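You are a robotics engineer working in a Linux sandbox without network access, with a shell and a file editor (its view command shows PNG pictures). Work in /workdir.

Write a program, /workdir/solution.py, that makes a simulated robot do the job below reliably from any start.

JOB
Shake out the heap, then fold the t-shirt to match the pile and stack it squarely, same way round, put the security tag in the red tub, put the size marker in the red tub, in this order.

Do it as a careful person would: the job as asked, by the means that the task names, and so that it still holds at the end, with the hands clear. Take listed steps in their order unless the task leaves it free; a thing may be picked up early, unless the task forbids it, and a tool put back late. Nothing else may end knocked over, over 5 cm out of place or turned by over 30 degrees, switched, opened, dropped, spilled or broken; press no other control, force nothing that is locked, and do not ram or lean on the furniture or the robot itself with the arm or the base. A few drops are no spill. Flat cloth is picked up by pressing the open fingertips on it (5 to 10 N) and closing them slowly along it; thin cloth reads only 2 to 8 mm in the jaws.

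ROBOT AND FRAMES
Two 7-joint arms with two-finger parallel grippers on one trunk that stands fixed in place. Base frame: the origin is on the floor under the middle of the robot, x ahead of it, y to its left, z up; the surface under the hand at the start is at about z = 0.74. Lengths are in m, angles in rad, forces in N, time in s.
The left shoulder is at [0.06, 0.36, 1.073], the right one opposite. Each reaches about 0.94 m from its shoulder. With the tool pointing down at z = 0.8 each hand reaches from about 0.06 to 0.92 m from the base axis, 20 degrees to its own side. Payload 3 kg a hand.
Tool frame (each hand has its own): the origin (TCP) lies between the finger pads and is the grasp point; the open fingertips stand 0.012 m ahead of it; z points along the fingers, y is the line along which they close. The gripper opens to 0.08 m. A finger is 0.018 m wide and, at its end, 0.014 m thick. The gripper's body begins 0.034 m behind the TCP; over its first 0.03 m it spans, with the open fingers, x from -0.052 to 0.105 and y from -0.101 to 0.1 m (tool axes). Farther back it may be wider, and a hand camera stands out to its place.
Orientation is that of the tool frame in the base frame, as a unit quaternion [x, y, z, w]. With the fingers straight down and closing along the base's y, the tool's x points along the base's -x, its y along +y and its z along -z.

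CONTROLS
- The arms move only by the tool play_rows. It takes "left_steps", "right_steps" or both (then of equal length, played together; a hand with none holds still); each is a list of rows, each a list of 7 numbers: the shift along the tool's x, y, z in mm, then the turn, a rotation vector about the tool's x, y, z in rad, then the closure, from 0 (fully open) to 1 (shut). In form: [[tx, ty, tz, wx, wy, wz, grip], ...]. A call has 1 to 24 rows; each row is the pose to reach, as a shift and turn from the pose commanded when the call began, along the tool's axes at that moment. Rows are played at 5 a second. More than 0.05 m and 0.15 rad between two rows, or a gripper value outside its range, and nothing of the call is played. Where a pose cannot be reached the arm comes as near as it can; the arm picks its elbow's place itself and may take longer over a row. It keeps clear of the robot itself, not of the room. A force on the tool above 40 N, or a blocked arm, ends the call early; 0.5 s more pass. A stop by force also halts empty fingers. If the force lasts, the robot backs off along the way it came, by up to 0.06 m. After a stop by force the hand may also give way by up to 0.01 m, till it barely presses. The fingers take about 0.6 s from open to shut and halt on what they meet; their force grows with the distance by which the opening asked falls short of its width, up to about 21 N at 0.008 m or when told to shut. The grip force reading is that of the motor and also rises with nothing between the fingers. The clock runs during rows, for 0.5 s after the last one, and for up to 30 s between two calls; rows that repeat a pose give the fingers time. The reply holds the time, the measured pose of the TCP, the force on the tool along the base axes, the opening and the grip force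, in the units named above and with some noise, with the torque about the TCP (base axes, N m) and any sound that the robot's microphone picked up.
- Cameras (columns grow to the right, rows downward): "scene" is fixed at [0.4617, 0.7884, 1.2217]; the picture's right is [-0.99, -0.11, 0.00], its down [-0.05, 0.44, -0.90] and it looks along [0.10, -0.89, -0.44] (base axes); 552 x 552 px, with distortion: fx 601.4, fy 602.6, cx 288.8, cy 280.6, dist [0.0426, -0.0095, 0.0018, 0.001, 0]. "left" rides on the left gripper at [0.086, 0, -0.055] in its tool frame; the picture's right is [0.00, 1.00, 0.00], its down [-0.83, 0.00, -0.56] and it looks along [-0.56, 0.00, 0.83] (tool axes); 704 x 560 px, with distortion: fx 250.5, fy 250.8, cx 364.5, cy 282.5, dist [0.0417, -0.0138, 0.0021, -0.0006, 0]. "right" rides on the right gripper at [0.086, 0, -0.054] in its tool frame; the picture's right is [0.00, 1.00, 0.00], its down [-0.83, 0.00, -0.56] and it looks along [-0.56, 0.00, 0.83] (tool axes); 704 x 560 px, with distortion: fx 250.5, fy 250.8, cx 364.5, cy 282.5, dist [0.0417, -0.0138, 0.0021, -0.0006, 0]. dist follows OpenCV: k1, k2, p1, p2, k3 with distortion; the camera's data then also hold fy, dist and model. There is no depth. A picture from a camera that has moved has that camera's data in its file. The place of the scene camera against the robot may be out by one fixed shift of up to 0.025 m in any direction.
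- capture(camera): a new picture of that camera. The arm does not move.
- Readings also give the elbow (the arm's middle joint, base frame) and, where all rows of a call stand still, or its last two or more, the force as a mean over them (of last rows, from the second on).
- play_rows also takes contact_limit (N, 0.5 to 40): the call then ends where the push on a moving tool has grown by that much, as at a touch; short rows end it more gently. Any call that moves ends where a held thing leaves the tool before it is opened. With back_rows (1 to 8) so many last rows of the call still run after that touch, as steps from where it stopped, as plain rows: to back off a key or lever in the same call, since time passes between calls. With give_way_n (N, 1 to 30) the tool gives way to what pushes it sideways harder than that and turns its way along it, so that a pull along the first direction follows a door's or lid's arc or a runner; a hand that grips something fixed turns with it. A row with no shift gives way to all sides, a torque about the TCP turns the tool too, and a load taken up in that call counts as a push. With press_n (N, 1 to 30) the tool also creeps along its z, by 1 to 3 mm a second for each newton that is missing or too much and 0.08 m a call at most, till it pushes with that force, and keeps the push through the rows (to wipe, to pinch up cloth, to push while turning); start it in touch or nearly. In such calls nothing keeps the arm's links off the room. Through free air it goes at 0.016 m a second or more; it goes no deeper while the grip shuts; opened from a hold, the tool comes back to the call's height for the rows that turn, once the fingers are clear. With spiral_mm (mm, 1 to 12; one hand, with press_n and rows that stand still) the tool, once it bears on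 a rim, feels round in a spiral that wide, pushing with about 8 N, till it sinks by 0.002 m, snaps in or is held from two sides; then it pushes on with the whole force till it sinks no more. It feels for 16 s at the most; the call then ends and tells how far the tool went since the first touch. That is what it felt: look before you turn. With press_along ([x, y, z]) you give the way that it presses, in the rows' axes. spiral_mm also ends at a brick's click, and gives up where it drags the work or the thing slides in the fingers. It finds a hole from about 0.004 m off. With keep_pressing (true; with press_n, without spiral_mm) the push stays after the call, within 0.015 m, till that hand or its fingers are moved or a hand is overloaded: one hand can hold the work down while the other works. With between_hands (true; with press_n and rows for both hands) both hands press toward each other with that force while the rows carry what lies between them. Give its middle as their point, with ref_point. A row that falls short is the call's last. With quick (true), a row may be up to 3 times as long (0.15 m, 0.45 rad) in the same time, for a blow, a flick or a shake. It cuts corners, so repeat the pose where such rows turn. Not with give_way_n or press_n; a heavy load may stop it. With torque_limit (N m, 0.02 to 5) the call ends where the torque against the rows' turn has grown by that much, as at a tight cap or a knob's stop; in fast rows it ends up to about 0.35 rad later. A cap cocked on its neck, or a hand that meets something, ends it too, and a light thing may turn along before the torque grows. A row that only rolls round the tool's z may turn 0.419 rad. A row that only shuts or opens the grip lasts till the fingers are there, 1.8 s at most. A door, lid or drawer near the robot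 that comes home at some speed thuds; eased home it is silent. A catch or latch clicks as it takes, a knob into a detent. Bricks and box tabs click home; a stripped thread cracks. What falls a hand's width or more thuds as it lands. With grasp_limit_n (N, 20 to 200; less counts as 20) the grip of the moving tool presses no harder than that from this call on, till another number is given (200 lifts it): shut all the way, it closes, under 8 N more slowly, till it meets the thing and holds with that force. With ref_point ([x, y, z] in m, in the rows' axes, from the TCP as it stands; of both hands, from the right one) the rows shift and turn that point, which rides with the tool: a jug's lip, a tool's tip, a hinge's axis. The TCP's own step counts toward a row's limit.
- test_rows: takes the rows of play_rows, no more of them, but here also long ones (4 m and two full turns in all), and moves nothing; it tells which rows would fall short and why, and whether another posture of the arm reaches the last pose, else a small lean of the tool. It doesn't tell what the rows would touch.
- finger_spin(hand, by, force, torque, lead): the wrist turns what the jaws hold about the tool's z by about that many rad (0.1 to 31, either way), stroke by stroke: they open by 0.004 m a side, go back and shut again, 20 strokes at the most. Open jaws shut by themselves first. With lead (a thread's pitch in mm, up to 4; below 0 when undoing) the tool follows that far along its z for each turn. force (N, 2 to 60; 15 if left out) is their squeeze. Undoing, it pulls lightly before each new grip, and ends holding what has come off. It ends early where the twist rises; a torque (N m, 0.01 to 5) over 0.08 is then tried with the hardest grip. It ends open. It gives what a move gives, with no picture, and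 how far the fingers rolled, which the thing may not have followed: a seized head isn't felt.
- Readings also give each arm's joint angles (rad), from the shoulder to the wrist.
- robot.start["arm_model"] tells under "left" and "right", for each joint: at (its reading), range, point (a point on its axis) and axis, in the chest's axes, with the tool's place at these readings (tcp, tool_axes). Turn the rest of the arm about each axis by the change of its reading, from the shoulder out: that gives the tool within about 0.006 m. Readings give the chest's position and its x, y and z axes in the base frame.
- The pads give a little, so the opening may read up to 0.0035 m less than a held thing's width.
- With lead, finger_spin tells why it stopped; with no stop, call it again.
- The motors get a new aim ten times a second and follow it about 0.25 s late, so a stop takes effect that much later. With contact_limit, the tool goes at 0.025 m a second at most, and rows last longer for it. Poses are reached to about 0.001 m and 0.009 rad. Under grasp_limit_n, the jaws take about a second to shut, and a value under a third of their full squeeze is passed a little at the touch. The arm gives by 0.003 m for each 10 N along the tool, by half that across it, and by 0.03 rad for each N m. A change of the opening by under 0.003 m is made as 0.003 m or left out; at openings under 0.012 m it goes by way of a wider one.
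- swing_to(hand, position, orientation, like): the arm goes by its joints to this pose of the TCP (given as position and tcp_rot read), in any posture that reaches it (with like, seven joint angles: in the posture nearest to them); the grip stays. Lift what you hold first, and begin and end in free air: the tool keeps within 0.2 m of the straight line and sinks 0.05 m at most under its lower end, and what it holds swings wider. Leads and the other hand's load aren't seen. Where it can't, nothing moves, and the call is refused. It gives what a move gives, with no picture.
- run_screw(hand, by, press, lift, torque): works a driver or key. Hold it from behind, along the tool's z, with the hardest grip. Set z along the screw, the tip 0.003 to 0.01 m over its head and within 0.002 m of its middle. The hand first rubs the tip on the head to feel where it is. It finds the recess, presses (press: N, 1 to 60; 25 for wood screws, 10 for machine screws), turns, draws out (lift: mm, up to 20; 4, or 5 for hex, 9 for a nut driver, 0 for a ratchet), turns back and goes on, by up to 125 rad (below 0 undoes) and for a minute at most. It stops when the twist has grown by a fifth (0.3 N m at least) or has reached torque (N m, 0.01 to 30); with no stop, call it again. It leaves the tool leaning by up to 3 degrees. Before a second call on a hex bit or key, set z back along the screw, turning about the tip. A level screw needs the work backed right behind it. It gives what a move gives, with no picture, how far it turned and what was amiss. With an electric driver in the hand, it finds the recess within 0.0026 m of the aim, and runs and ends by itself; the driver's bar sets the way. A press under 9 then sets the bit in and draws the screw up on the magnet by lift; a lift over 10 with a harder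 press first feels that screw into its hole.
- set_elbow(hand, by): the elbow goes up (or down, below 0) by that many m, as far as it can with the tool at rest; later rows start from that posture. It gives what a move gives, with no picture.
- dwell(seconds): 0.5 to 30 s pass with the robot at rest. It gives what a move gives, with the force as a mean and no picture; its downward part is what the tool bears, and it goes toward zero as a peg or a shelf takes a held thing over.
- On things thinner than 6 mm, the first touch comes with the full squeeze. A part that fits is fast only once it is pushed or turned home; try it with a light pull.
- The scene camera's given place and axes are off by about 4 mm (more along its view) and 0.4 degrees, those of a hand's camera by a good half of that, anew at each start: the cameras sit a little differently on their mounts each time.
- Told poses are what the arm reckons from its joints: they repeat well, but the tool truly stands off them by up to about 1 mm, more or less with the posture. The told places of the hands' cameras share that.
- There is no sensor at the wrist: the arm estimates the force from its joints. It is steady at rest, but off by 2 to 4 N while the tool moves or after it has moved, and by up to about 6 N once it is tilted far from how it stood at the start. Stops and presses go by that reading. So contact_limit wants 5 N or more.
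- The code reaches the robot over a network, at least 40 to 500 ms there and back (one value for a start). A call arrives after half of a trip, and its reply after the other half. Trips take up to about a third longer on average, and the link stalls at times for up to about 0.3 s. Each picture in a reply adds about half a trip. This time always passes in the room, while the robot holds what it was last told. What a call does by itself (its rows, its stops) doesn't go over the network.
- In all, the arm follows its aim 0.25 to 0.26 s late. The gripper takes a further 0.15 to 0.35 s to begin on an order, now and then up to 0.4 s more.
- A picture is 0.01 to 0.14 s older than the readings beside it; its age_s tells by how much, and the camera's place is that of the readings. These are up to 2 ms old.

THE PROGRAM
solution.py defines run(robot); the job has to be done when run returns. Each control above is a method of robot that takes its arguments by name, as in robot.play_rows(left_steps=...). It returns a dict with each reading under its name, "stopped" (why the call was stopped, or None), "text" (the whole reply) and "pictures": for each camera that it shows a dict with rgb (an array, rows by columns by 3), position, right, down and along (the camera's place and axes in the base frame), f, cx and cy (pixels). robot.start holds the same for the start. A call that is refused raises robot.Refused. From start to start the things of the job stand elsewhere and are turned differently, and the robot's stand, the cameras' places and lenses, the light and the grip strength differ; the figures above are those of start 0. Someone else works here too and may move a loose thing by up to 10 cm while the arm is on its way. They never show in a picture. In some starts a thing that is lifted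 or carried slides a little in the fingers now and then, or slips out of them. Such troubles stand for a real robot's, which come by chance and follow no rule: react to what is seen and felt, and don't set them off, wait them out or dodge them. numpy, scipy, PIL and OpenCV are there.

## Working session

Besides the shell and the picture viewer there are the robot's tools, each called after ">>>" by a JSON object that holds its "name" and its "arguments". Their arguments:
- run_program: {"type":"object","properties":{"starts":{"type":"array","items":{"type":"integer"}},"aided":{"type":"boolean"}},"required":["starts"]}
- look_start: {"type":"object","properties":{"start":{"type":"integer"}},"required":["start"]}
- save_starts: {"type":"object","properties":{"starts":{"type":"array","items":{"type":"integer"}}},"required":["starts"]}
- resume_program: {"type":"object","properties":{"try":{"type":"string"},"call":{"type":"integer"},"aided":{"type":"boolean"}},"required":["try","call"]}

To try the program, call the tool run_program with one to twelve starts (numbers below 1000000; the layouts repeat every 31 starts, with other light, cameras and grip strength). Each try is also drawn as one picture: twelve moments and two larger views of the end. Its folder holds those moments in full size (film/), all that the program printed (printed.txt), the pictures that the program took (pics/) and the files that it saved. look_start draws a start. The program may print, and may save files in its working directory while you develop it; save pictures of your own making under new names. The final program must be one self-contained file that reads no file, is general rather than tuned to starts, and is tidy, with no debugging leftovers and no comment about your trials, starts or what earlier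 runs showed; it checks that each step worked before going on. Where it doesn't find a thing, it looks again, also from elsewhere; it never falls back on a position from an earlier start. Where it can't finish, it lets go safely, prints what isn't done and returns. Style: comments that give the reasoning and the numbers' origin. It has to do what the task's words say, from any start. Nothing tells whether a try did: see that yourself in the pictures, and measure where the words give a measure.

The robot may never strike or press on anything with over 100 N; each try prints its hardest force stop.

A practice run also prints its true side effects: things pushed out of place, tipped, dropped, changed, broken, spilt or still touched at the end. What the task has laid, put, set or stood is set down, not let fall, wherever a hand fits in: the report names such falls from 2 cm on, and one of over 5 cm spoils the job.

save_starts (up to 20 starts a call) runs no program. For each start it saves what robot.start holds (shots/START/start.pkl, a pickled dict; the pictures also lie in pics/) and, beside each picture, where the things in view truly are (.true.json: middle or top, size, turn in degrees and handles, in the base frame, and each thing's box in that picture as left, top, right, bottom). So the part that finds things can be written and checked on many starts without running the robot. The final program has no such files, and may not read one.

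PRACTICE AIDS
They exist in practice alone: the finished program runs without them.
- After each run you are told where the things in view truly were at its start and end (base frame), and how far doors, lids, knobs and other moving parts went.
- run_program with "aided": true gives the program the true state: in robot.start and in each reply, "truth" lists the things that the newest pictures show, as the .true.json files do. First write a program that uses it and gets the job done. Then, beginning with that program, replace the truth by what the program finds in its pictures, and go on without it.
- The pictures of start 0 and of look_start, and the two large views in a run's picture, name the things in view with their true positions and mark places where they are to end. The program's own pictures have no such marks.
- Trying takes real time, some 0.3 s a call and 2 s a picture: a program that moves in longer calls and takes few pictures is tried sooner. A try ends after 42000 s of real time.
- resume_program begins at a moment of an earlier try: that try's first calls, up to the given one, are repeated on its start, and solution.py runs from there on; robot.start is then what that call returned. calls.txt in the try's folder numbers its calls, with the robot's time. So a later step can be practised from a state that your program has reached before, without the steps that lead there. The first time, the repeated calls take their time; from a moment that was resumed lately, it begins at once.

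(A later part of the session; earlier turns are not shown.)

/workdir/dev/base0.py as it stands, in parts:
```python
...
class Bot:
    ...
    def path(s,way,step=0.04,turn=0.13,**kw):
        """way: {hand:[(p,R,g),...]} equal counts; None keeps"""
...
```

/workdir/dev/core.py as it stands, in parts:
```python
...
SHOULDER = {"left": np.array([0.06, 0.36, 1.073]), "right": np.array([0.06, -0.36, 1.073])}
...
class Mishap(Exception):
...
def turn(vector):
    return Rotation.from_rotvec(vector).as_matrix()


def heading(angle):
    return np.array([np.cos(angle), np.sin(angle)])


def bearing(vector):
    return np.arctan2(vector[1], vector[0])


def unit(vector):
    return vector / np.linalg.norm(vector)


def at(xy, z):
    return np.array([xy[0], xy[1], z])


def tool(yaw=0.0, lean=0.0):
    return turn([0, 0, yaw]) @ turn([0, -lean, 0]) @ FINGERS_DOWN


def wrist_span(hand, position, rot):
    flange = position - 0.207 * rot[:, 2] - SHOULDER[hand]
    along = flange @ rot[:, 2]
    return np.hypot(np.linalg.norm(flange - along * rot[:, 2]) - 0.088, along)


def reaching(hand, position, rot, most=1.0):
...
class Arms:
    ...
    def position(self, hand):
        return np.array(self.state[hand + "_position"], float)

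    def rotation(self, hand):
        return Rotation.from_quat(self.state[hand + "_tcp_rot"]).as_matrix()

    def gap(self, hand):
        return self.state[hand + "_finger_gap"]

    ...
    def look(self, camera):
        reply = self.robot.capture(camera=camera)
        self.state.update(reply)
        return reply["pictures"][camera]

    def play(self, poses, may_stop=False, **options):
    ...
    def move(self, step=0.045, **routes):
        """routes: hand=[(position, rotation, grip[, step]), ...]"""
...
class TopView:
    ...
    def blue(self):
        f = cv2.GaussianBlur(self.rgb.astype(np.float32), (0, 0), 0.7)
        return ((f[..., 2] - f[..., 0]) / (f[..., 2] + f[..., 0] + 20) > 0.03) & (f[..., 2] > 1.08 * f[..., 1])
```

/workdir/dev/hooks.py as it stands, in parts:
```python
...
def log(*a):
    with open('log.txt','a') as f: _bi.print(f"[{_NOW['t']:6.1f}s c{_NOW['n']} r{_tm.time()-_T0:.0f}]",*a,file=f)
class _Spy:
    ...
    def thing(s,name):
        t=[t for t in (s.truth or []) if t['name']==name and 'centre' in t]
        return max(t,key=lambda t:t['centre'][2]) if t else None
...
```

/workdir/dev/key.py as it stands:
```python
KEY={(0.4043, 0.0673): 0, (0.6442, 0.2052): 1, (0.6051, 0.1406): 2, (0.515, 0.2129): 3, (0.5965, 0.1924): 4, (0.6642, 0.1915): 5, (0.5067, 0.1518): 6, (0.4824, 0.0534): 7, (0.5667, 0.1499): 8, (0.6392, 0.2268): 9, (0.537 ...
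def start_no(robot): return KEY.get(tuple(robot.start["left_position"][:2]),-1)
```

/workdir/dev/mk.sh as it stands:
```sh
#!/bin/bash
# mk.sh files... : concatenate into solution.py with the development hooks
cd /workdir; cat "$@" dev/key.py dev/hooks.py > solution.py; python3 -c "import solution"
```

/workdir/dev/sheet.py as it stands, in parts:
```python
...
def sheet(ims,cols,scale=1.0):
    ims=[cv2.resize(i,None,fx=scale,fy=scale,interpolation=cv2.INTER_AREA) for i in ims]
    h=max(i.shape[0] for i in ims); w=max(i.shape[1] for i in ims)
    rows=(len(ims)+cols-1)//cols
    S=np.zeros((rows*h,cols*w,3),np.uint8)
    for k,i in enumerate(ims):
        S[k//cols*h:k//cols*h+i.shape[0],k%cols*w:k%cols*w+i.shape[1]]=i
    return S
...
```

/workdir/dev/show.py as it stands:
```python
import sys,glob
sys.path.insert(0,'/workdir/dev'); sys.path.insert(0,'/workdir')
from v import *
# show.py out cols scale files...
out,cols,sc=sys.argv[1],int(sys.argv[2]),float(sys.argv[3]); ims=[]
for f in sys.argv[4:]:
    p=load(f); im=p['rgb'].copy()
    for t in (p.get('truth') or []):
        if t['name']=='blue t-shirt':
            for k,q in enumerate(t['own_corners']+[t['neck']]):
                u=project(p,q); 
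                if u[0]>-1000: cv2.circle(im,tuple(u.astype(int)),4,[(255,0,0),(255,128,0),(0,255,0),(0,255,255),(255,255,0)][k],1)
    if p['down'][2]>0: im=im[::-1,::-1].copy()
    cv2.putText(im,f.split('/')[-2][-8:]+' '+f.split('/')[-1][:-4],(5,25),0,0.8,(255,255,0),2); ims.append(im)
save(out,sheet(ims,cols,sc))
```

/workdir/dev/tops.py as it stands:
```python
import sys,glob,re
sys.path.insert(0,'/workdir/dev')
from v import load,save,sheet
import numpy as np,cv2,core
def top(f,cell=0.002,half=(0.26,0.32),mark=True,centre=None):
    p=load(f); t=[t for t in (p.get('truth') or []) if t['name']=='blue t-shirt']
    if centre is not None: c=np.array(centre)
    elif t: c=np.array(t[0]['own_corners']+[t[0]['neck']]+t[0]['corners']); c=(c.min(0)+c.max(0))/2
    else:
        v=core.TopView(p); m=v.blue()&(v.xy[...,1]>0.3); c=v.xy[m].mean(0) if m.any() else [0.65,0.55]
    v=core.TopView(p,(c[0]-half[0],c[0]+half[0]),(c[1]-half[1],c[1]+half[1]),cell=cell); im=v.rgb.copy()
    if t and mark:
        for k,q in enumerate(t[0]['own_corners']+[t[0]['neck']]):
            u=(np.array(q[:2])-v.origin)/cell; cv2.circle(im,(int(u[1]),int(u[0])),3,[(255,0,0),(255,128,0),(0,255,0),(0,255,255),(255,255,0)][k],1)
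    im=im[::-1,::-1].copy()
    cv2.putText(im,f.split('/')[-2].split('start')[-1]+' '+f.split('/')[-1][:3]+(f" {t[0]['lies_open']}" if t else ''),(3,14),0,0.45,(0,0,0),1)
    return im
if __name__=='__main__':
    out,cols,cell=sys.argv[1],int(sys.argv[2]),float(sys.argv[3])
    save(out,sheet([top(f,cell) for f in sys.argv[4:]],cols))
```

View /workdir/dev/a.png

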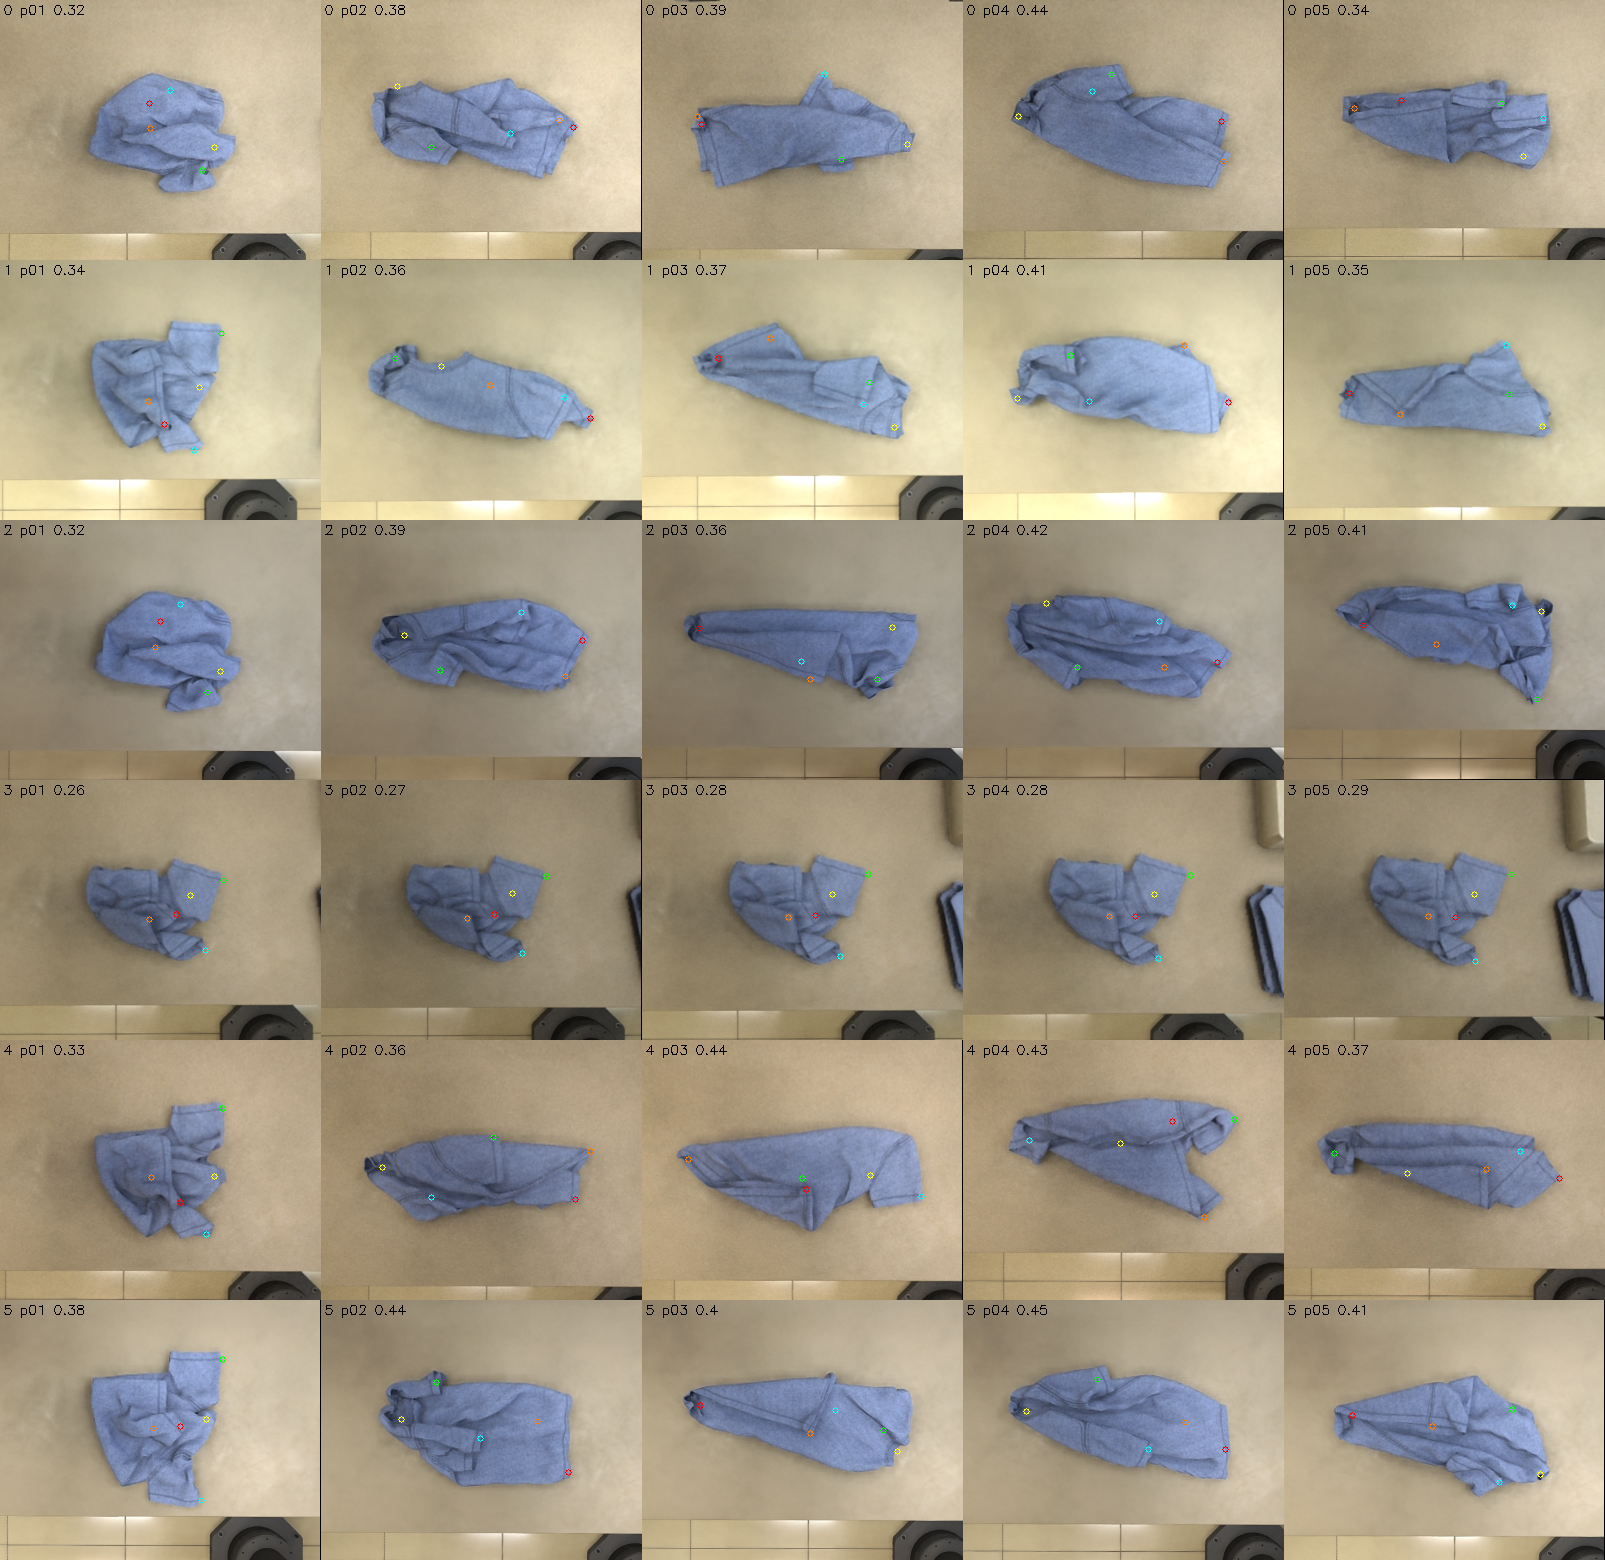

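```bash
cd /workdir
cat > dev/e5.py <<'E'
def left_yaw(xy,yaw,later=0.0):
    """the one of yaw, yaw+-pi that keeps the wrist roll mid-range now and after turning by later"""
    mid=bearing(np.asarray(xy)-SHOULDER['left'][:2])-0.5
    return min((yaw+k*np.pi for k in range(-3,4)),key=lambda y:max(abs(y-mid),abs(y+later+0.5)))
def wrap(x): return (x+np.pi)%(2*np.pi)-np.pi
def pinch(a,xy,yaw,width=0.045,top=0.775):
    g0=1-width/0.08; R=tool(yaw)
    if wrist_span('left',at(xy,0.755),R)>0.712:
        s=np.sign(heading(yaw)@(xy-SHOULDER['left'][:2])); R=tool(yaw,0.3*s)
    a.move(left=[(at(xy,0.85),R,g0,0.1),(at(xy,top),R,g0,0.045),(at(xy,top-0.012),R,g0,0.012)])
    p=a.position('left')
    a.play({'left':[(p,R,g0)]*2+[(p,R,1)]},press_n=7)
    log('pinched',a.position('left').round(3),a.gap('left'))
    if a.gap('left')<0.001: raise Mishap('empty')
def survey(a,y,x=0.65,z=1.15):
    p=np.array([x,y,z])
    a.move(left=[(a.position('left')+[0,0,0.06],None,None,0.04),(p,reaching('left',p,tool(0,-0.25)),0,0.1)])
    return TopView(a.look('left'))
def shirt_points(v,pile_y):
    m=v.blue()&(v.xy[...,1]>pile_y+0.125)&(v.xy[...,0]<0.95)
    n,lab,st,_=cv2.connectedComponentsWithStats(m.astype(np.uint8)); k=1+st[1:,4].argmax()
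    return v.xy[lab==k]
def corners(robot):
    t=robot.thing('blue t-shirt'); return np.array(t['own_corners']+[t['neck']])[:,:2]
def far_end(P,d):
    t=P[np.argsort(P@d)[:10]].mean(0); return t,unit(P[np.linalg.norm(P-t,axis=1)<0.05].mean(0)-t)
def right_rot(p,lean):
    b=bearing(p-SHOULDER['right']); return tool(b+np.pi,-lean)
def handover(a,no):
    H=np.array([0.55,0.34,1.28]); b=bearing(H-SHOULDER['right']); RL=tool(b-np.pi,0.5); RR=tool(b,1.35)
    G=H+RL[:,2]*0.02+[0,0,-0.012]+0.004*RR[:,2]; back=at(heading(b),0)
    a.move(left=[(a.position('left')+[0,0,0.15],None,None,0.06),(H+[0,0.03,-0.03],tool(-1.0),None,0.08),(H,RL,None,0.08)],
           right=[(None,None,0.2),([0.5,0.0,1.15],tool(b,0.7),None,0.1),(G-0.12*back-[0,0,0.02],RR,None,0.1)])
    a.move(right=[(G-0.04*back,),(G,None,None,0.02)]); a.look('right')
    a.move(right=[(None,None,1)]); log('handover',a.gap('right'),(a.position('right')-G).round(4))
    if a.gap('right')<0.001: raise Mishap('handover missed')
    a.move(left=[(None,None,0.4)]); a.move(left=[(H-0.07*RL[:,2],),([0.6,0.62,1.2],tool(-1.0),0,0.1),([0.62,0.55,1.12],tool(0,-0.25),0,0.1)])
def two_lay(a,robot,E,t,W,hang,yawL,kind):
    d=np.array([-t[1],t[0]])
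    smax=max(s for s in np.arange(0,0.4,0.01) if np.linalg.norm(E+s*t-SHOULDER['right'][:2])<0.895)
    zt=0.74+hang+0.05
    def pose(s,z,W=W):
        pr=at(E+s*t,z); pl=at(E+s*t+W*d,z); lean=np.interp(z,[0.8,1.15],[0.6,1.1])
        return (pr,right_rot(at(E+0.15*t,1),lean),1),(pl,reaching('left',at(E+smax*t+W*d,zt),tool(yawL)),1)
    def rows(L):
        P=[pose(*q) for q in L]; a.play({'right':[p[0] for p in P],'left':[p[1] for p in P]},quick=True)
    s0=smax-0.3 if kind in(1,2) else smax
    def up():
        r,l=pose(s0,zt,W-0.03); pr,pl=a.position('right'),a.position('left')
        a.move(right=[(at(pr,max(pr[2],0.9)),None,None,0.06),(*r,0.06)],left=[(at(pl,0.9),None,None,0.06),(*l,0.06)])
    return up,pose,rows,smax,zt,s0
def swing(rows,kind,smax,zt,s0):
    down=[(smax,zt-0.11),(smax,zt-0.24),(smax-0.02,max(zt-0.35,0.83))]
    L={0:[(smax,zt)]*2+[(smax-0.02,zt-0.07)],
       1:[(s0,zt)]*3+[(s0+0.145,zt),(s0+0.29,zt)]+down,
       2:[(s0,zt)]*3+[(s0+0.145,zt),(s0+0.29,zt),(smax,zt)]+down,
       3:[(smax,zt)]*2+[(smax-0.08,zt),(smax-0.19,zt),(smax-0.24,zt),(smax-0.14,zt),(smax,zt)]+down}[kind]
    s,z=L[-1]; n=int(np.ceil(np.hypot(s,z-0.8)/0.05))
    rows(L+[(s*(1-k/n),z+(0.8-z)*k/n) for k in range(1,n+1)])
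def spread_lay(a,robot,E,t,W,hang,yawL,kinds):
    for i,kind in enumerate(kinds):
        up,pose,rows,smax,zt,s0=two_lay(a,robot,E,t,W,hang,yawL,kind); up()
        if i==0:
            p=a.position('left'); d=at([-t[1],t[0]],0); R=a.rotation('left')
            a.play({'left':[(p+d*0.005*k,R,1) for k in range(1,23)]},may_stop=True,contact_limit=5)
            W2=np.linalg.norm(a.position('left')-a.position('right')); log('taut',round(W,3),round(W2,3),a.gap('left'),a.gap('right')); W=W2-0.015
            up,pose,rows,smax,zt,s0=two_lay(a,robot,E,t,W,hang,yawL,kind)
        swing(rows,kind,smax,zt,s0); a.look('right'); C=corners(robot)
        log('swing',kind,'smax',round(smax,2),'along t',((C-E)@t).round(2))
    a.move(left=[(a.position('left')-[0,0,0.03],),(None,None,0.45)])
def fold(a,p,q,height,z1=0.775,width=0.045,top=0.775):
    yaw=left_yaw(p,bearing(q-p)); pinch(a,p,yaw,width,top); z0=a.position('left')[2]; n=max(6,int(np.linalg.norm(q-p)*1.4/0.035))
    arc=[at(p+(q-p)*(1-np.cos(s))/2,z0+(z1-z0)*s/np.pi+height*np.sin(s)) for s in np.linspace(0,np.pi,n+1)[1:]]
    a.move(left=[(w,reaching('left',w,tool(yaw),0.3),1,0.047) for w in arc]+[(None,None,0.6)])
def run(robot):
    a=Arms(robot); no=start_no(robot)
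    c=np.array(robot.thing('blue t-shirt')['centre']); pt=robot.thing('folded blue t-shirt'); pile=np.array(pt['centre'])
    y0=pile[1]+0.2; s=np.array([0.58,y0]); d=unit(np.array([0.15,1.0]))
    a.move(left=[(at(c,0.9),tool(),0.3,0.1),(at(c,0.812),None,None,0.03),(None,None,1)]); L=0.33
    for i in range(4):
        top=at(s,0.76+L+0.06); Rt=reaching('left',top,tool())
        a.move(left=[(a.position('left')+[0,0,0.15],None,None,0.05),(top,Rt,None,0.08)])
        a.play({'left':[(top+[0,0,dz],Rt,1) for dz in (-0.1,-0.1,0.02,0.02,-0.1,-0.1,0,0,0,0)]},quick=True)
        e=at(s+d*(L+0.03),0.77)
        a.move(left=[(top-[0,0,0.08],Rt),(e+[0,-0.03,0],reaching('left',e,tool()),None,0.06),(e,),(None,None,0.35)])
        P=shirt_points(survey(a,y0+0.27),pile[1]); t,u=far_end(P,d); C=corners(robot); D=np.linalg.norm(C-t,axis=1); log('far end',D.round(2))
        pinch(a,t+0.014*u,left_yaw(t,bearing(u)),0.04); L=0.47
        if D[:2].min()<0.03: break
    A=D[:2].argmin(); handover(a,no)
    p1=np.array([0.56,0.42,1.24]); p2=np.array([0.5,0.15,0.93]); b=bearing(p1-SHOULDER['right'])
    a.move(right=[(p1-[0,0.04,0],tool(b,1.1),None,0.1),(None,tool(b,1.1)@turn([0,0,-1.57]),None,0.14),(p1,right_rot(p1,1.1),None,0.14),(None,),(None,),(p2,right_rot(p2,0.7),None,0.05)])
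    P=shirt_points(TopView(a.look('left')),pile[1]); dd=unit((p2-p1)[:2]); t,u=far_end(P,dd); C=corners(robot); log('far end',np.linalg.norm(C-t,axis=1).round(2))
    yaw=left_yaw(t,bearing(u)); pinch(a,t+0.014*u,yaw,0.04)
    E=np.array([0.46,float(np.clip(pile[1]+0.2,0.28,0.40))]); tt=heading(-0.3); dd=np.array([-tt[1],tt[0]])
    spread_lay(a,robot,E,tt,0.37,0.31,yaw+wrap(bearing(-dd)-bearing(u)),[1])
    survey(a,E[1]+0.2); C=corners(robot)
    cside=min((2,3),key=lambda k:0)  # placeholder, set below
    cside=2+A
    X=max((1-A,cside),key=lambda k:(C[k]-E)@tt); log('A',A,'X',X,((C-E)@tt).round(2),((C-E)@dd).round(2))
    e=unit(C[X]-E); n=np.array([-e[1],e[0]]); later=wrap(bearing(dd)-bearing(e))
    q=C[X]-0.02*e+0.014*n; yaw=left_yaw(q,bearing(n),later); pinch(a,q,yaw,0.04)
    spread_lay(a,robot,E,tt,np.linalg.norm(q-E)-0.02,0.39,yaw+later,[[2,3,1],[3,1,2],[1,2,3]][no%3])
    a.move(right=[(None,None,0.3)]); a.move(right=[(a.position('right')+[-0.02,-0.04,0.06],),([0.45,-0.2,1.05],None,None,0.1)])
    survey(a,E[1]+0.17); C=corners(robot)
    if robot.thing('blue t-shirt')['lies_open']<0.8: log('not flat'); return
    survey(a,C[:4,1].mean(),C[:4,0].mean()+0.03,1.02)
    v=unit(C[4]-C[:2].mean(0)); u=np.array([-v[1],v[0]]); o=C[4]-0.385*v; M=lambda x,y:o+x*u+y*v
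    var=no%4; F=0.088
    for sd in (1,-1):
        for (x,y) in [[(0.195,0.275),(0.143,0.025)],[(0.143,0.025),(0.195,0.275)],[(0.15,0.21)],[(0.14,0.335),(0.143,0.06)]][var]:
            fold(a,M(sd*x,y),M(sd*(2*F-x+0.008),y),0.7*(x-F),width=0.04); survey(a,M(0,0.2)[1],M(0,0.2)[0]+0.03,1.05)
    fold(a,M(0,0.02),M(0,0.35),0.12,z1=0.785,width=0.05); survey(a,M(0,0.3)[1],M(0,0.3)[0]+0.03,1.02)
    tp=heading(np.radians(pt['yaw']+90)); later=wrap(bearing(-tp)-bearing(v)); q=M(0,0.205); yaw=left_yaw(q,bearing(v),later)
    pinch(a,q,yaw,0.06,0.79); R=tool(yaw+later); pc=pile[:2]
    a.move(left=[(at(q+0.08*v,0.9),),(at(q+0.1*v,1.03),),(at((q+pc)/2,1.03),tool(yaw+later/2)),(at(pc+0.13*tp,1.03),R),(None,),(None,),(at(pc+0.12*tp,0.99),),(at(pc+0.0*tp,0.93),None,None,0.03),(at(pc-0.08*tp,0.84),None,None,0.03),(at(pc-0.1*tp,0.815),None,None,0.02),(None,None,0.45)])
    survey(a,pc[1],pc[0]+0.03,1.05)
E
sed -i '/placeholder, set below/d' dev/e5.py
dev/mk.sh dev/core.py dev/e5.py; grep -h "truth" runs/005_start1/printed.txt | tail -1 | cut -c1-330; python3 -c "
import sys; sys.path.insert(0,'.'); sys.path.insert(0,'dev')
from solution import *; import kin
np.set_printoptions(precision=2,suppress=True)
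def chain(h,L):
    q=None;cur=None
    for p,R in L:
        p=np.array(p)
        if cur is not None:
            rv=Rotation.from_matrix(cur[1].T@R).as_rotvec()
            for k in range(1,8): q,e=kin.ik(h,cur[0]+(p-cur[0])*k/8,cur[1]@turn(rv*k/8),q)
        q,e=kin.ik(h,p,R,q); cur=(p,R); print(h,p,'err %.3f'%e,q)
H=np.array([0.55,0.34,1.28]); b=bearing(H-SHOULDER['right']); p1=np.array([0.56,0.42,1.24]); p2=np.array([0.5,0.15,0.93])
chain('left',[([0.6,0.4,0.8],tool()),(H,tool(-1)),(H,tool(b-np.pi,0.5)),([0.6,0.62,1.2],tool(-1))])
E=np.array([0.46,0.4]);t=heading(-0.3);rr=lambda s,z:(at(E+s*t,z),right_rot(at(E+0.15*t,1),np.interp(z,[0.8,1.15],[0.6,1.1])))
chain('right',[([0.5,0,1.15],tool(b,0.7)),(H-0.12*at(heading(b),0.4),tool(b,1.35)),(H,tool(b,1.35)),(p1-[0,.04,0],tool(b,1.1)),(p1-[0,.04,0],tool(b,1.1)@turn([0,0,-1.57])),(p1,right_rot(p1,1.1)),(p2,right_rot(p2,0.7)),rr(-0.16,1.18),rr(0.14,1.18),rr(0.12,0.83),rr(0,0.8)])
"
```

```text
   truth {'centre': [0.478, 0.619, 0.747], 'corners': [[0.393, 0.472, 0.744], [0.578, 0.396, 0.742], [0.694, 0.692, 0.742], [0.465, 0.856, 0.756]], 'top_z': 0.781, 'own_corners': [[0.578, 0.396, 0.742], [0.694, 0.692, 0.742], [0.465, 0.842, 0.762], [0.463, 0.436, 0.748]], 'lies_open': 0.6, 'neck': [0.469, 0.622, 0.75]}
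left [0.6 0.4 0.8] err 0.000 [ 0.15  0.47 -0.2   2.23  0.21  0.45 -0.22]
left [0.55 0.34 1.28] err 0.000 [ 0.28 -0.2  -0.2   1.75 -0.04  1.58 -0.93]
left [0.55 0.34 1.28] err 0.000 [ 0.29  0.02 -0.43  1.51  0.39  1.95 -2.24]
left [0.6  0.62 1.2 ] err 0.000 [ 0.12  0.14 -0.62  1.59  0.08  1.44 -1.5 ]
right [0.5  0.   1.15] err 0.000 [ 0.54 -0.24  0.15  2.36  0.57  0.38 -0.73]
right [0.48 0.24 1.23] err 0.000 [ 1.35  0.27 -0.38  1.54  2.77 -0.   -2.67]
right [0.55 0.34 1.28] err 0.023 [ 0.69  0.97  1.17  0.62  1.59 -0.56 -2.52]
right [0.56 0.38 1.24] err 0.084 [ 0.76  1.04  1.04  0.49  1.87 -0.56 -2.72]
right [0.56 0.38 1.24] err 0.089 [ 0.66  0.9   1.    0.94  1.41 -0.56 -3.63]
right [0.56 0.42 1.24] err 0.006 [ 1.03  1.06 -0.11  0.47  0.13  0.51 -3.18]
right [0.5  0.15 0.93] err 0.000 [ 0.85  0.44  0.05  2.17  0.24 -0.18 -3.36]
right [0.31 0.45 1.18] err 0.000 [ 1.98  0.82 -0.96  1.41  0.42  0.17 -2.86]
right [0.59 0.36 1.18] err 0.000 [ 1.15  0.81 -0.31  1.09  0.53  0.18 -3.45]
right [0.57 0.36 0.83] err 0.000 [ 1.13  1.32 -0.32  0.83  0.48  0.39 -3.31]
right [0.46 0.4  0.8 ] err 0.000 [ 1.35  1.26 -0.39  1.05  0.48  0.32 -3.15]
```

```bash
cd /workdir; sed -i 's/cside=2+A/cside=3-A/; s/RL=tool(b-np.pi,0.5); RR=tool(b,1.35)/RL=tool(b-np.pi,0.8); RR=tool(b,1.1)/; s/G=H+RL\[:,2\]\*0.02+\[0,0,-0.012\]/G=H+RL[:,2]*0.018+[0,0,-0.016]/' dev/e5.py; dev/mk.sh dev/core.py dev/e5.py; grep -n "RL=\|G=H\|cside=" solution.py | cut -c1-150
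```

```text
174:    H=np.array([0.55,0.34,1.28]); b=bearing(H-SHOULDER['right']); RL=tool(b-np.pi,0.8); RR=tool(b,1.1)
175:    G=H+RL[:,2]*0.018+[0,0,-0.016]+0.004*RR[:,2]; back=at(heading(b),0)
241:    cside=3-A
```

>>> {"name": "run_program", "arguments": {"starts": [0,1,2,3,4,5,7,14], "aided": true}}

```text
start 0: the program ran to its end; ended at 74 s after 25 calls; force stops 0; side effects: tee is still touched; picture: runs/007_start0/film.png
truly, at the start (base frame, m): blue t-shirt middle [0.651, 0.368, 0.77], its own corners (two of the hem, then the upper outer ends) [[0.722, 0.376, 0.742], [0.666, 0.369, 0.741], [0.615, 0.469, 0.741], [0.711, 0.292, 0.741]], the middle of its top edge [0.564, 0.394, 0.744], 20% lying open; security tag middle [0.487, -0.124, 0.749], turned 162.0 degrees; red tub top [0.598, -0.119, 0.743], turned -91.0 degrees; size marker middle [0.468, -0.172, 0.75], turned -82.0 degrees; lint sheet pack middle [0.615, -0.499, 0.807], turned -86.0 degrees; rim block pack middle [0.545, -0.499, 0.802], turned -85.0 degrees; display hook middle [0.735, -0.44, 0.807], turned -90.0 degrees; lint sheet pack middle [0.545, -0.582, 0.807], turned -85.0 degrees; display hook middle [0.735, -0.5, 0.807], turned -90.0 degrees; rim block pack middle [0.615, -0.582, 0.802], turned -94.0 degrees; display hook middle [0.735, -0.56, 0.807], turned -90.0 degrees; red tub middle [0.598, -0.119, 0.762], turned -91.0 degrees; folded blue t-shirt middle [0.577, 0.088, 0.771], turned -82.0 degrees; folded blue t-shirt middle [0.589, 0.098, 0.75], turned -84.0 degrees
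truly, at the end (base frame, m): blue t-shirt middle [0.583, 0.369, 0.985], its own corners (two of the hem, then the upper outer ends) [[0.556, 0.393, 1.238], [0.622, 0.375, 1.002], [0.515, 0.339, 0.775], [0.649, 0.378, 0.931]], the middle of its top edge [0.605, 0.407, 0.823], 12% lying open; security tag middle [0.487, -0.124, 0.749], turned 162.0 degrees; size marker middle [0.468, -0.172, 0.75], turned -82.0 degrees
           ~~~~~~~~~~~~^^
Refused: row 1 steps farther than a row can; nothing moved

start 1: the program ran to its end; ended at 121 s after 39 calls; force stops 0; side effects: tee is still touched; picture: runs/007_start1/film.png
truly, at the start (base frame, m): blue t-shirt middle [0.668, 0.393, 0.77], its own corners (two of the hem, then the upper outer ends) [[0.598, 0.385, 0.742], [0.653, 0.391, 0.741], [0.705, 0.291, 0.741], [0.609, 0.468, 0.741]], the middle of its top edge [0.755, 0.366, 0.744], 20% lying open; security tag middle [0.482, -0.1, 0.749], turned -159.0 degrees; red tub top [0.653, -0.163, 0.743], turned -90.0 degrees; size marker middle [0.545, -0.14, 0.75], turned 71.0 degrees; folded blue t-shirt middle [0.571, 0.076, 0.771], turned -96.0 degrees; folded blue t-shirt middle [0.581, 0.074, 0.75], turned -98.0 degrees; rim block pack middle [0.545, -0.499, 0.802], turned -85.0 degrees; lint sheet pack middle [0.615, -0.499, 0.807], turned -86.0 degrees; red tub middle [0.653, -0.163, 0.762], turned -90.0 degrees; lint sheet pack middle [0.545, -0.582, 0.807], turned -85.0 degrees; display hook middle [0.735, -0.44, 0.807], turned -90.0 degrees; rim block pack middle [0.615, -0.582, 0.802], turned -94.0 degrees; display hook middle [0.735, -0.5, 0.807], turned -90.0 degrees
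truly, at the end (base frame, m): blue t-shirt middle [0.573, 0.361, 0.998], its own corners (two of the hem, then the upper outer ends) [[0.629, 0.315, 1.081], [0.594, 0.356, 1.206], [0.534, 0.373, 0.923], [0.514, 0.407, 0.833]], the middle of its top edge [0.631, 0.301, 0.824], 13% lying open; security tag middle [0.482, -0.1, 0.749], turned -159.0 degrees; size marker middle [0.545, -0.14, 0.75], turned 71.0 degrees; folded blue t-shirt middle [0.581, 0.074, 0.75], turned -98.0 degrees; folded blue t-shirt middle [0.571, 0.076, 0.771], turned -96.0 degrees
EXC h(a,t+0.014*u,yaw,0.04)
                                ~~~~~^^^^^^^^^^^^^^^^^^^^^^
  File "solution.py", line 158, in pinch
    if a.gap('left')<0.001: raise Mishap('empty')
                            ^^^^^^^^^^^^^^^^^^^^^
<run_path>.Mishap: empty

start 2: the program ran to its end; ended at 63 s after 25 calls; force stops 0; side effects: tee is still touched; picture: runs/007_start2/film.png
truly, at the start (base frame, m): blue t-shirt middle [0.651, 0.317, 0.77], its own corners (two of the hem, then the upper outer ends) [[0.722, 0.325, 0.742], [0.667, 0.319, 0.741], [0.615, 0.419, 0.741], [0.711, 0.242, 0.741]], the middle of its top edge [0.564, 0.344, 0.744], 20% lying open; security tag middle [0.466, -0.219, 0.751], turned -52.0 degrees; red tub top [0.627, -0.203, 0.743], turned -103.0 degrees; size marker middle [0.475, -0.136, 0.75], turned -128.0 degrees; folded blue t-shirt middle [0.576, 0.022, 0.771], turned -88.0 degrees; folded blue t-shirt middle [0.586, 0.027, 0.75], turned -90.0 degrees; rim block pack middle [0.545, -0.549, 0.802], turned -85.0 degrees; lint sheet pack middle [0.615, -0.549, 0.807], turned -86.0 degrees; red tub middle [0.627, -0.203, 0.762], turned -103.0 degrees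; lint sheet pack middle [0.545, -0.632, 0.807], turned -86.0 degrees; display hook middle [0.735, -0.49, 0.807], turned -90.0 degrees; rim block pack middle [0.615, -0.632, 0.802], turned -94.0 degrees; display hook middle [0.735, -0.55, 0.807], turned -90.0 degrees; clothes basket middle [0.87, -0.071, 0.765], turned -86.0 degrees
truly, at the end (base frame, m): blue t-shirt middle [0.562, 0.346, 0.992], its own corners (two of the hem, then the upper outer ends) [[0.57, 0.286, 1.009], [0.532, 0.376, 1.231], [0.517, 0.358, 0.935], [0.498, 0.364, 0.769]], the middle of its top edge [0.608, 0.253, 0.861], 10% lying open; security tag middle [0.466, -0.219, 0.751], turned -52.0 degrees; red tub top [0.627, -0.203, 0.743], turned -103.0 degrees; size marker middle [0.475, -0.136, 0.75], turned -128.0 degrees; folded blue t-shirt middle [0.576, 0.022, 0.771], turned -88.0 degrees; folded blue t-shirt middle [0.586, 0.027, 0.75], turned -90.0 degrees
           ~~~~~~~~~~~~^^
Refused: row 1 steps farther than a row can; nothing moved

start 3: the program ran to its end; ended at 98 s after 39 calls; force stops 0; side effects: tee is still touched; picture: runs/007_start3/film.png
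truly, at the start (base frame, m): blue t-shirt middle [0.669, 0.493, 0.77], its own corners (two of the hem, then the upper outer ends) [[0.598, 0.485, 0.742], [0.653, 0.491, 0.741], [0.705, 0.391, 0.741], [0.609, 0.568, 0.741]], the middle of its top edge [0.756, 0.466, 0.744], 20% lying open; security tag middle [0.533, -0.047, 0.749], turned 75.0 degrees; red tub top [0.65, -0.057, 0.743], turned -85.0 degrees; size marker middle [0.549, -0.12, 0.75], turned -116.0 degrees; folded blue t-shirt middle [0.576, 0.174, 0.771], turned -79.0 degrees; folded blue t-shirt middle [0.587, 0.186, 0.75], turned -82.0 degrees; rim block pack middle [0.545, -0.399, 0.802], turned -85.0 degrees; lint sheet pack middle [0.615, -0.399, 0.807], turned -86.0 degrees; lint sheet pack middle [0.545, -0.482, 0.807], turned -86.0 degrees; red tub middle [0.65, -0.057, 0.762], turned -85.0 degrees; rim block pack middle [0.615, -0.482, 0.802], turned -94.0 degrees; display hook middle [0.735, -0.34, 0.807], turned -90.0 degrees; display hook middle [0.735, -0.4, 0.807], turned -90.0 degrees
truly, at the end (base frame, m): blue t-shirt middle [0.578, 0.334, 0.992], its own corners (two of the hem, then the upper outer ends) [[0.528, 0.375, 0.992], [0.542, 0.378, 1.235], [0.624, 0.34, 0.95], [0.594, 0.238, 0.783]], the middle of its top edge [0.627, 0.391, 0.84], 13% lying open; security tag middle [0.533, -0.047, 0.749], turned 75.0 degrees; red tub top [0.65, -0.057, 0.743], turned -85.0 degrees; size marker middle [0.549, -0.12, 0.75], turned -116.0 degrees; folded blue t-shirt middle [0.576, 0.174, 0.771], turned -79.0 degrees; folded blue t-shirt middle [0.587, 0.186, 0.75], turned -82.0 degrees
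           ~~~~~~~~~~~~^^
Refused: row 1 steps farther than a row can; nothing moved

start 4: the program ran to its end; ended at 76 s after 25 calls; force stops 0; side effects: tee is still touched; picture: runs/007_start4/film.png
truly, at the start (base frame, m): blue t-shirt middle [0.668, 0.493, 0.77], its own corners (two of the hem, then the upper outer ends) [[0.598, 0.485, 0.742], [0.653, 0.491, 0.741], [0.705, 0.391, 0.741], [0.609, 0.568, 0.741]], the middle of its top edge [0.755, 0.466, 0.744], 20% lying open; security tag middle [0.517, -0.007, 0.751], turned -64.0 degrees; red tub top [0.577, -0.137, 0.743], turned -158.0 degrees; size marker middle [0.467, 0.004, 0.75], turned -133.0 degrees; folded blue t-shirt middle [0.567, 0.143, 0.771], turned -88.0 degrees; folded blue t-shirt middle [0.577, 0.148, 0.75], turned -90.0 degrees; red tub middle [0.577, -0.137, 0.762], turned -158.0 degrees; rim block pack middle [0.545, -0.399, 0.802], turned -85.0 degrees; lint sheet pack middle [0.615, -0.399, 0.807], turned -86.0 degrees; lint sheet pack middle [0.545, -0.482, 0.807], turned -85.0 degrees; display hook middle [0.735, -0.34, 0.807], turned -90.0 degrees; rim block pack middle [0.615, -0.482, 0.802], turned -94.0 degrees; clothes basket middle [0.865, 0.026, 0.765], turned -90.0 degrees; display hook middle [0.735, -0.4, 0.807], turned -90.0 degrees
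truly, at the end (base frame, m): blue t-shirt middle [0.576, 0.375, 0.982], its own corners (two of the hem, then the upper outer ends) [[0.528, 0.377, 1.219], [0.613, 0.324, 0.998], [0.663, 0.363, 0.773], [0.541, 0.444, 0.899]], the middle of its top edge [0.503, 0.37, 0.827], 10% lying open; security tag middle [0.517, -0.007, 0.751], turned -64.0 degrees; size marker middle [0.467, 0.004, 0.75], turned -133.0 degrees; folded blue t-shirt middle [0.577, 0.148, 0.75], turned -90.0 degrees; folded blue t-shirt middle [0.567, 0.143, 0.771], turned -88.0 degrees
EXC h(a,t+0.014*u,yaw,0.04)
                                ~~~~~^^^^^^^^^^^^^^^^^^^^^^
  File "solution.py", line 158, in pinch
    if a.gap('left')<0.001: raise Mishap('empty')
                            ^^^^^^^^^^^^^^^^^^^^^
<run_path>.Mishap: empty

start 5: the program ran to its end; ended at 66 s after 25 calls; force stops 0; side effects: tee is still touched; picture: runs/007_start5/film.png
truly, at the start (base frame, m): blue t-shirt middle [0.669, 0.393, 0.77], its own corners (two of the hem, then the upper outer ends) [[0.598, 0.385, 0.742], [0.653, 0.391, 0.741], [0.705, 0.291, 0.741], [0.609, 0.468, 0.741]], the middle of its top edge [0.756, 0.366, 0.744], 20% lying open; security tag middle [0.492, -0.201, 0.749], turned 15.0 degrees; red tub top [0.634, -0.145, 0.743], turned -100.0 degrees; size marker middle [0.466, -0.094, 0.75], turned 159.0 degrees; folded blue t-shirt middle [0.583, 0.071, 0.771], turned -95.0 degrees; folded blue t-shirt middle [0.593, 0.069, 0.75], turned -97.0 degrees; rim block pack middle [0.545, -0.499, 0.802], turned -85.0 degrees; red tub middle [0.634, -0.145, 0.762], turned -100.0 degrees; lint sheet pack middle [0.615, -0.499, 0.807], turned -86.0 degrees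; display hook middle [0.735, -0.44, 0.807], turned -90.0 degrees; lint sheet pack middle [0.545, -0.582, 0.807], turned -86.0 degrees; rim block pack middle [0.615, -0.582, 0.802], turned -94.0 degrees; display hook middle [0.735, -0.5, 0.807], turned -90.0 degrees; clothes basket middle [0.877, -0.038, 0.765], turned -86.0 degrees; display hook middle [0.735, -0.56, 0.807], turned -90.0 degrees
truly, at the end (base frame, m): blue t-shirt middle [0.581, 0.364, 0.989], its own corners (two of the hem, then the upper outer ends) [[0.527, 0.387, 1.244], [0.541, 0.334, 0.981], [0.529, 0.337, 0.765], [0.675, 0.329, 0.952]], the middle of its top edge [0.585, 0.389, 0.833], 9% lying open; security tag middle [0.492, -0.201, 0.749], turned 15.0 degrees; red tub top [0.634, -0.145, 0.743], turned -100.0 degrees; size marker middle [0.466, -0.094, 0.75], turned 159.0 degrees
           ~~~~~~~~~~~~^^
Refused: row 1 steps farther than a row can; nothing moved

start 7: the program ran to its end; ended at 61 s after 25 calls; force stops 0; side effects: tee is still touched; picture: runs/007_start7/film.png
truly, at the start (base frame, m): blue t-shirt middle [0.651, 0.318, 0.77], its own corners (two of the hem, then the upper outer ends) [[0.722, 0.326, 0.742], [0.666, 0.319, 0.741], [0.615, 0.419, 0.741], [0.711, 0.242, 0.741]], the middle of its top edge [0.564, 0.344, 0.744], 20% lying open; security tag middle [0.465, -0.202, 0.749], turned -98.0 degrees; red tub top [0.581, -0.146, 0.743], turned -92.0 degrees; size marker middle [0.5, -0.256, 0.75], turned -177.0 degrees; folded blue t-shirt middle [0.571, 0.037, 0.771], turned -82.0 degrees; folded blue t-shirt middle [0.583, 0.047, 0.75], turned -85.0 degrees; red tub middle [0.581, -0.146, 0.762], turned -92.0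 degrees; rim block pack middle [0.545, -0.549, 0.802], turned -85.0 degrees; lint sheet pack middle [0.615, -0.549, 0.807], turned -86.0 degrees; display hook middle [0.735, -0.49, 0.807], turned -90.0 degrees; lint sheet pack middle [0.545, -0.632, 0.807], turned -85.0 degrees; display hook middle [0.735, -0.55, 0.807], turned -90.0 degrees; rim block pack middle [0.615, -0.632, 0.802], turned -94.0 degrees; display hook middle [0.735, -0.61, 0.807], turned -90.0 degrees
truly, at the end (base frame, m): blue t-shirt middle [0.583, 0.361, 0.996], its own corners (two of the hem, then the upper outer ends) [[0.527, 0.379, 1.252], [0.552, 0.299, 1.025], [0.514, 0.332, 0.789], [0.65, 0.35, 0.936]], the middle of its top edge [0.593, 0.292, 0.857], 10% lying open; security tag middle [0.465, -0.202, 0.749], turned -98.0 degrees; red tub top [0.581, -0.146, 0.743], turned -92.0 degrees; size marker middle [0.5, -0.256, 0.75], turned -177.0 degrees; folded blue t-shirt middle [0.583, 0.047, 0.75], turned -85.0 degrees; folded blue t-shirt middle [0.571, 0.037, 0.771], turned -82.0 degrees
EXC h(a,t+0.014*u,yaw,0.04)
                                ~~~~~^^^^^^^^^^^^^^^^^^^^^^
  File "solution.py", line 158, in pinch
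    if a.gap('left')<0.001: raise Mishap('empty')
                            ^^^^^^^^^^^^^^^^^^^^^
<run_path>.Mishap: empty

start 14: the program ran to its end; ended at 65 s after 25 calls; force stops 0; side effects: tee is still touched; picture: runs/007_start14/film.png
truly, at the start (base frame, m): blue t-shirt middle [0.669, 0.293, 0.77], its own corners (two of the hem, then the upper outer ends) [[0.598, 0.285, 0.742], [0.653, 0.291, 0.741], [0.705, 0.191, 0.741], [0.609, 0.368, 0.741]], the middle of its top edge [0.755, 0.266, 0.744], 20% lying open; security tag middle [0.482, -0.199, 0.749], turned 93.0 degrees; red tub top [0.655, -0.247, 0.743], turned -81.0 degrees; size marker middle [0.552, -0.274, 0.75], turned 7.0 degrees; rim block pack middle [0.545, -0.599, 0.802], turned -85.0 degrees; lint sheet pack middle [0.615, -0.599, 0.807], turned -86.0 degrees; folded blue t-shirt middle [0.582, -0.05, 0.771], turned -85.0 degrees; folded blue t-shirt middle [0.594, -0.042, 0.75], turned -87.0 degrees; red tub middle [0.655, -0.247, 0.762], turned -81.0 degrees; display hook middle [0.735, -0.54, 0.807], turned -90.0 degrees; lint sheet pack middle [0.545, -0.682, 0.807], turned -85.0 degrees; rim block pack middle [0.615, -0.682, 0.802], turned -94.0 degrees; display hook middle [0.735, -0.6, 0.807], turned -90.0 degrees; display hook middle [0.735, -0.66, 0.807], turned -90.0 degrees; clothes basket middle [0.885, -0.124, 0.765], turned -83.0 degrees
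truly, at the end (base frame, m): blue t-shirt middle [0.568, 0.383, 0.993], its own corners (two of the hem, then the upper outer ends) [[0.547, 0.364, 1.243], [0.531, 0.334, 1.018], [0.601, 0.42, 0.786], [0.53, 0.445, 0.919]], the middle of its top edge [0.551, 0.392, 0.827], 10% lying open; security tag middle [0.482, -0.199, 0.749], turned 93.0 degrees; red tub top [0.655, -0.247, 0.743], turned -81.0 degrees; size marker middle [0.552, -0.274, 0.75], turned 7.0 degrees
           ~~~~~~~~~~~~^^
Refused: row 1 steps farther than a row can; nothing moved
```

```bash
cd /workdir; for s in 0 1 2 3 4 5 7 14; do echo == $s; grep -v -E "picture|File|\^|force on the tool changed" runs/007_start$s/log.txt | cut -c1-130 | grep -v "^    "| tail -n +4 | head -22; done
```

```text
== 0
[  48.7s c15 r528] pinched [0.511 0.403 0.752] 0.0041
[  61.1s c19 r700] handover 0.0061 [-0.0007 -0.001   0.0002]
[  68.1s c23 r775] far end [0.09 0.03 0.13 0.03 0.08]
[  72.9s c24 r808] Traceback (most recent call last):
Refused: row 1 steps farther than a row can; nothing moved

== 1
[  49.8s c15 r612] pinched [0.609 0.355 0.754] 0.0036
[  62.8s c20 r757] far end [0.43 0.28 0.17 0.11 0.01]
[  72.6s c22 r840] pinched [0.641 0.344 0.754] 0.0039
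[  87.0s c27 r914] far end [0.11 0.05 0.3  0.22 0.44]
[  97.1s c29 r954] pinched [0.612 0.354 0.754] 0.0031
[ 106.1s c33 r998] handover 0.0036 [-0.0002  0.0006  0.0009]
[ 113.7s c37 r1040] far end [0.16 0.12 0.1  0.08 0.13]
[ 121.2s c39 r1079] pinched [0.625 0.452 0.756] 0.0
[ 121.2s c39 r1079] Traceback (most recent call last):
<run_path>.Mishap: empty

== 2
[  45.5s c15 r551] pinched [0.544 0.339 0.754] 0.0033
[  52.6s c19 r633] handover 0.0033 [ 0.0005 -0.0006  0.0001]
[  59.0s c23 r700] far end [0.05 0.08 0.09 0.08 0.11]
[  63.2s c24 r743] Traceback (most recent call last):
Refused: row 1 steps farther than a row can; nothing moved

== 3
[  40.3s c15 r458] pinched [0.615 0.433 0.756] 0.0041
[  52.0s c20 r593] far end [0.09 0.23 0.43 0.01 0.24]
[  60.5s c22 r684] pinched [0.54  0.477 0.755] 0.0044
[  71.9s c27 r822] far end [0.21 0.01 0.19 0.45 0.28]
[  80.8s c29 r871] pinched [0.532 0.447 0.755] 0.003
[  87.8s c33 r913] handover 0.0041 [ 0.0002 -0.0002 -0.001 ]
[  93.5s c37 r953] far end [0.11 0.06 0.06 0.06 0.12]
[  98.0s c38 r986] Traceback (most recent call last):
Refused: row 1 steps farther than a row can; nothing moved

== 4
[  49.9s c15 r581] pinched [0.558 0.461 0.756] 0.0044
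[  60.2s c19 r710] handover 0.0031 [0.001  0.0008 0.0001]
[  68.3s c23 r810] far end [0.11 0.13 0.06 0.05 0.16]
[  76.2s c25 r865] pinched [0.603 0.446 0.761] 0.0
[  76.2s c25 r865] Traceback (most recent call last):
<run_path>.Mishap: empty

== 5
[  47.5s c15 r609] pinched [0.588 0.356 0.755] 0.0039
[  54.5s c19 r688] handover 0.0037 [ 0.0003 -0.0008 -0.    ]
[  61.3s c23 r768] far end [0.09 0.09 0.08 0.09 0.02]
[  65.4s c24 r807] Traceback (most recent call last):
Refused: row 1 steps farther than a row can; nothing moved

== 7
[  39.0s c15 r447] pinched [0.591 0.328 0.754] 0.0036
[  47.0s c19 r535] handover 0.0036 [ 0.0006 -0.0013  0.0006]
[  53.6s c23 r608] far end [0.09 0.13 0.07 0.09 0.1 ]
[  60.6s c25 r687] pinched [0.584 0.427 0.757] 0.0
[  60.6s c25 r687] Traceback (most recent call last):
<run_path>.Mishap: empty

== 14
[  44.5s c15 r531] pinched [0.535 0.246 0.758] 0.0028
[  53.8s c19 r632] handover 0.0035 [-0.0002  0.0009  0.0005]
[  60.1s c23 r717] far end [0.12 0.1  0.2  0.19 0.14]
[  64.5s c24 r773] Traceback (most recent call last):
Refused: row 1 steps farther than a row can; nothing moved
```

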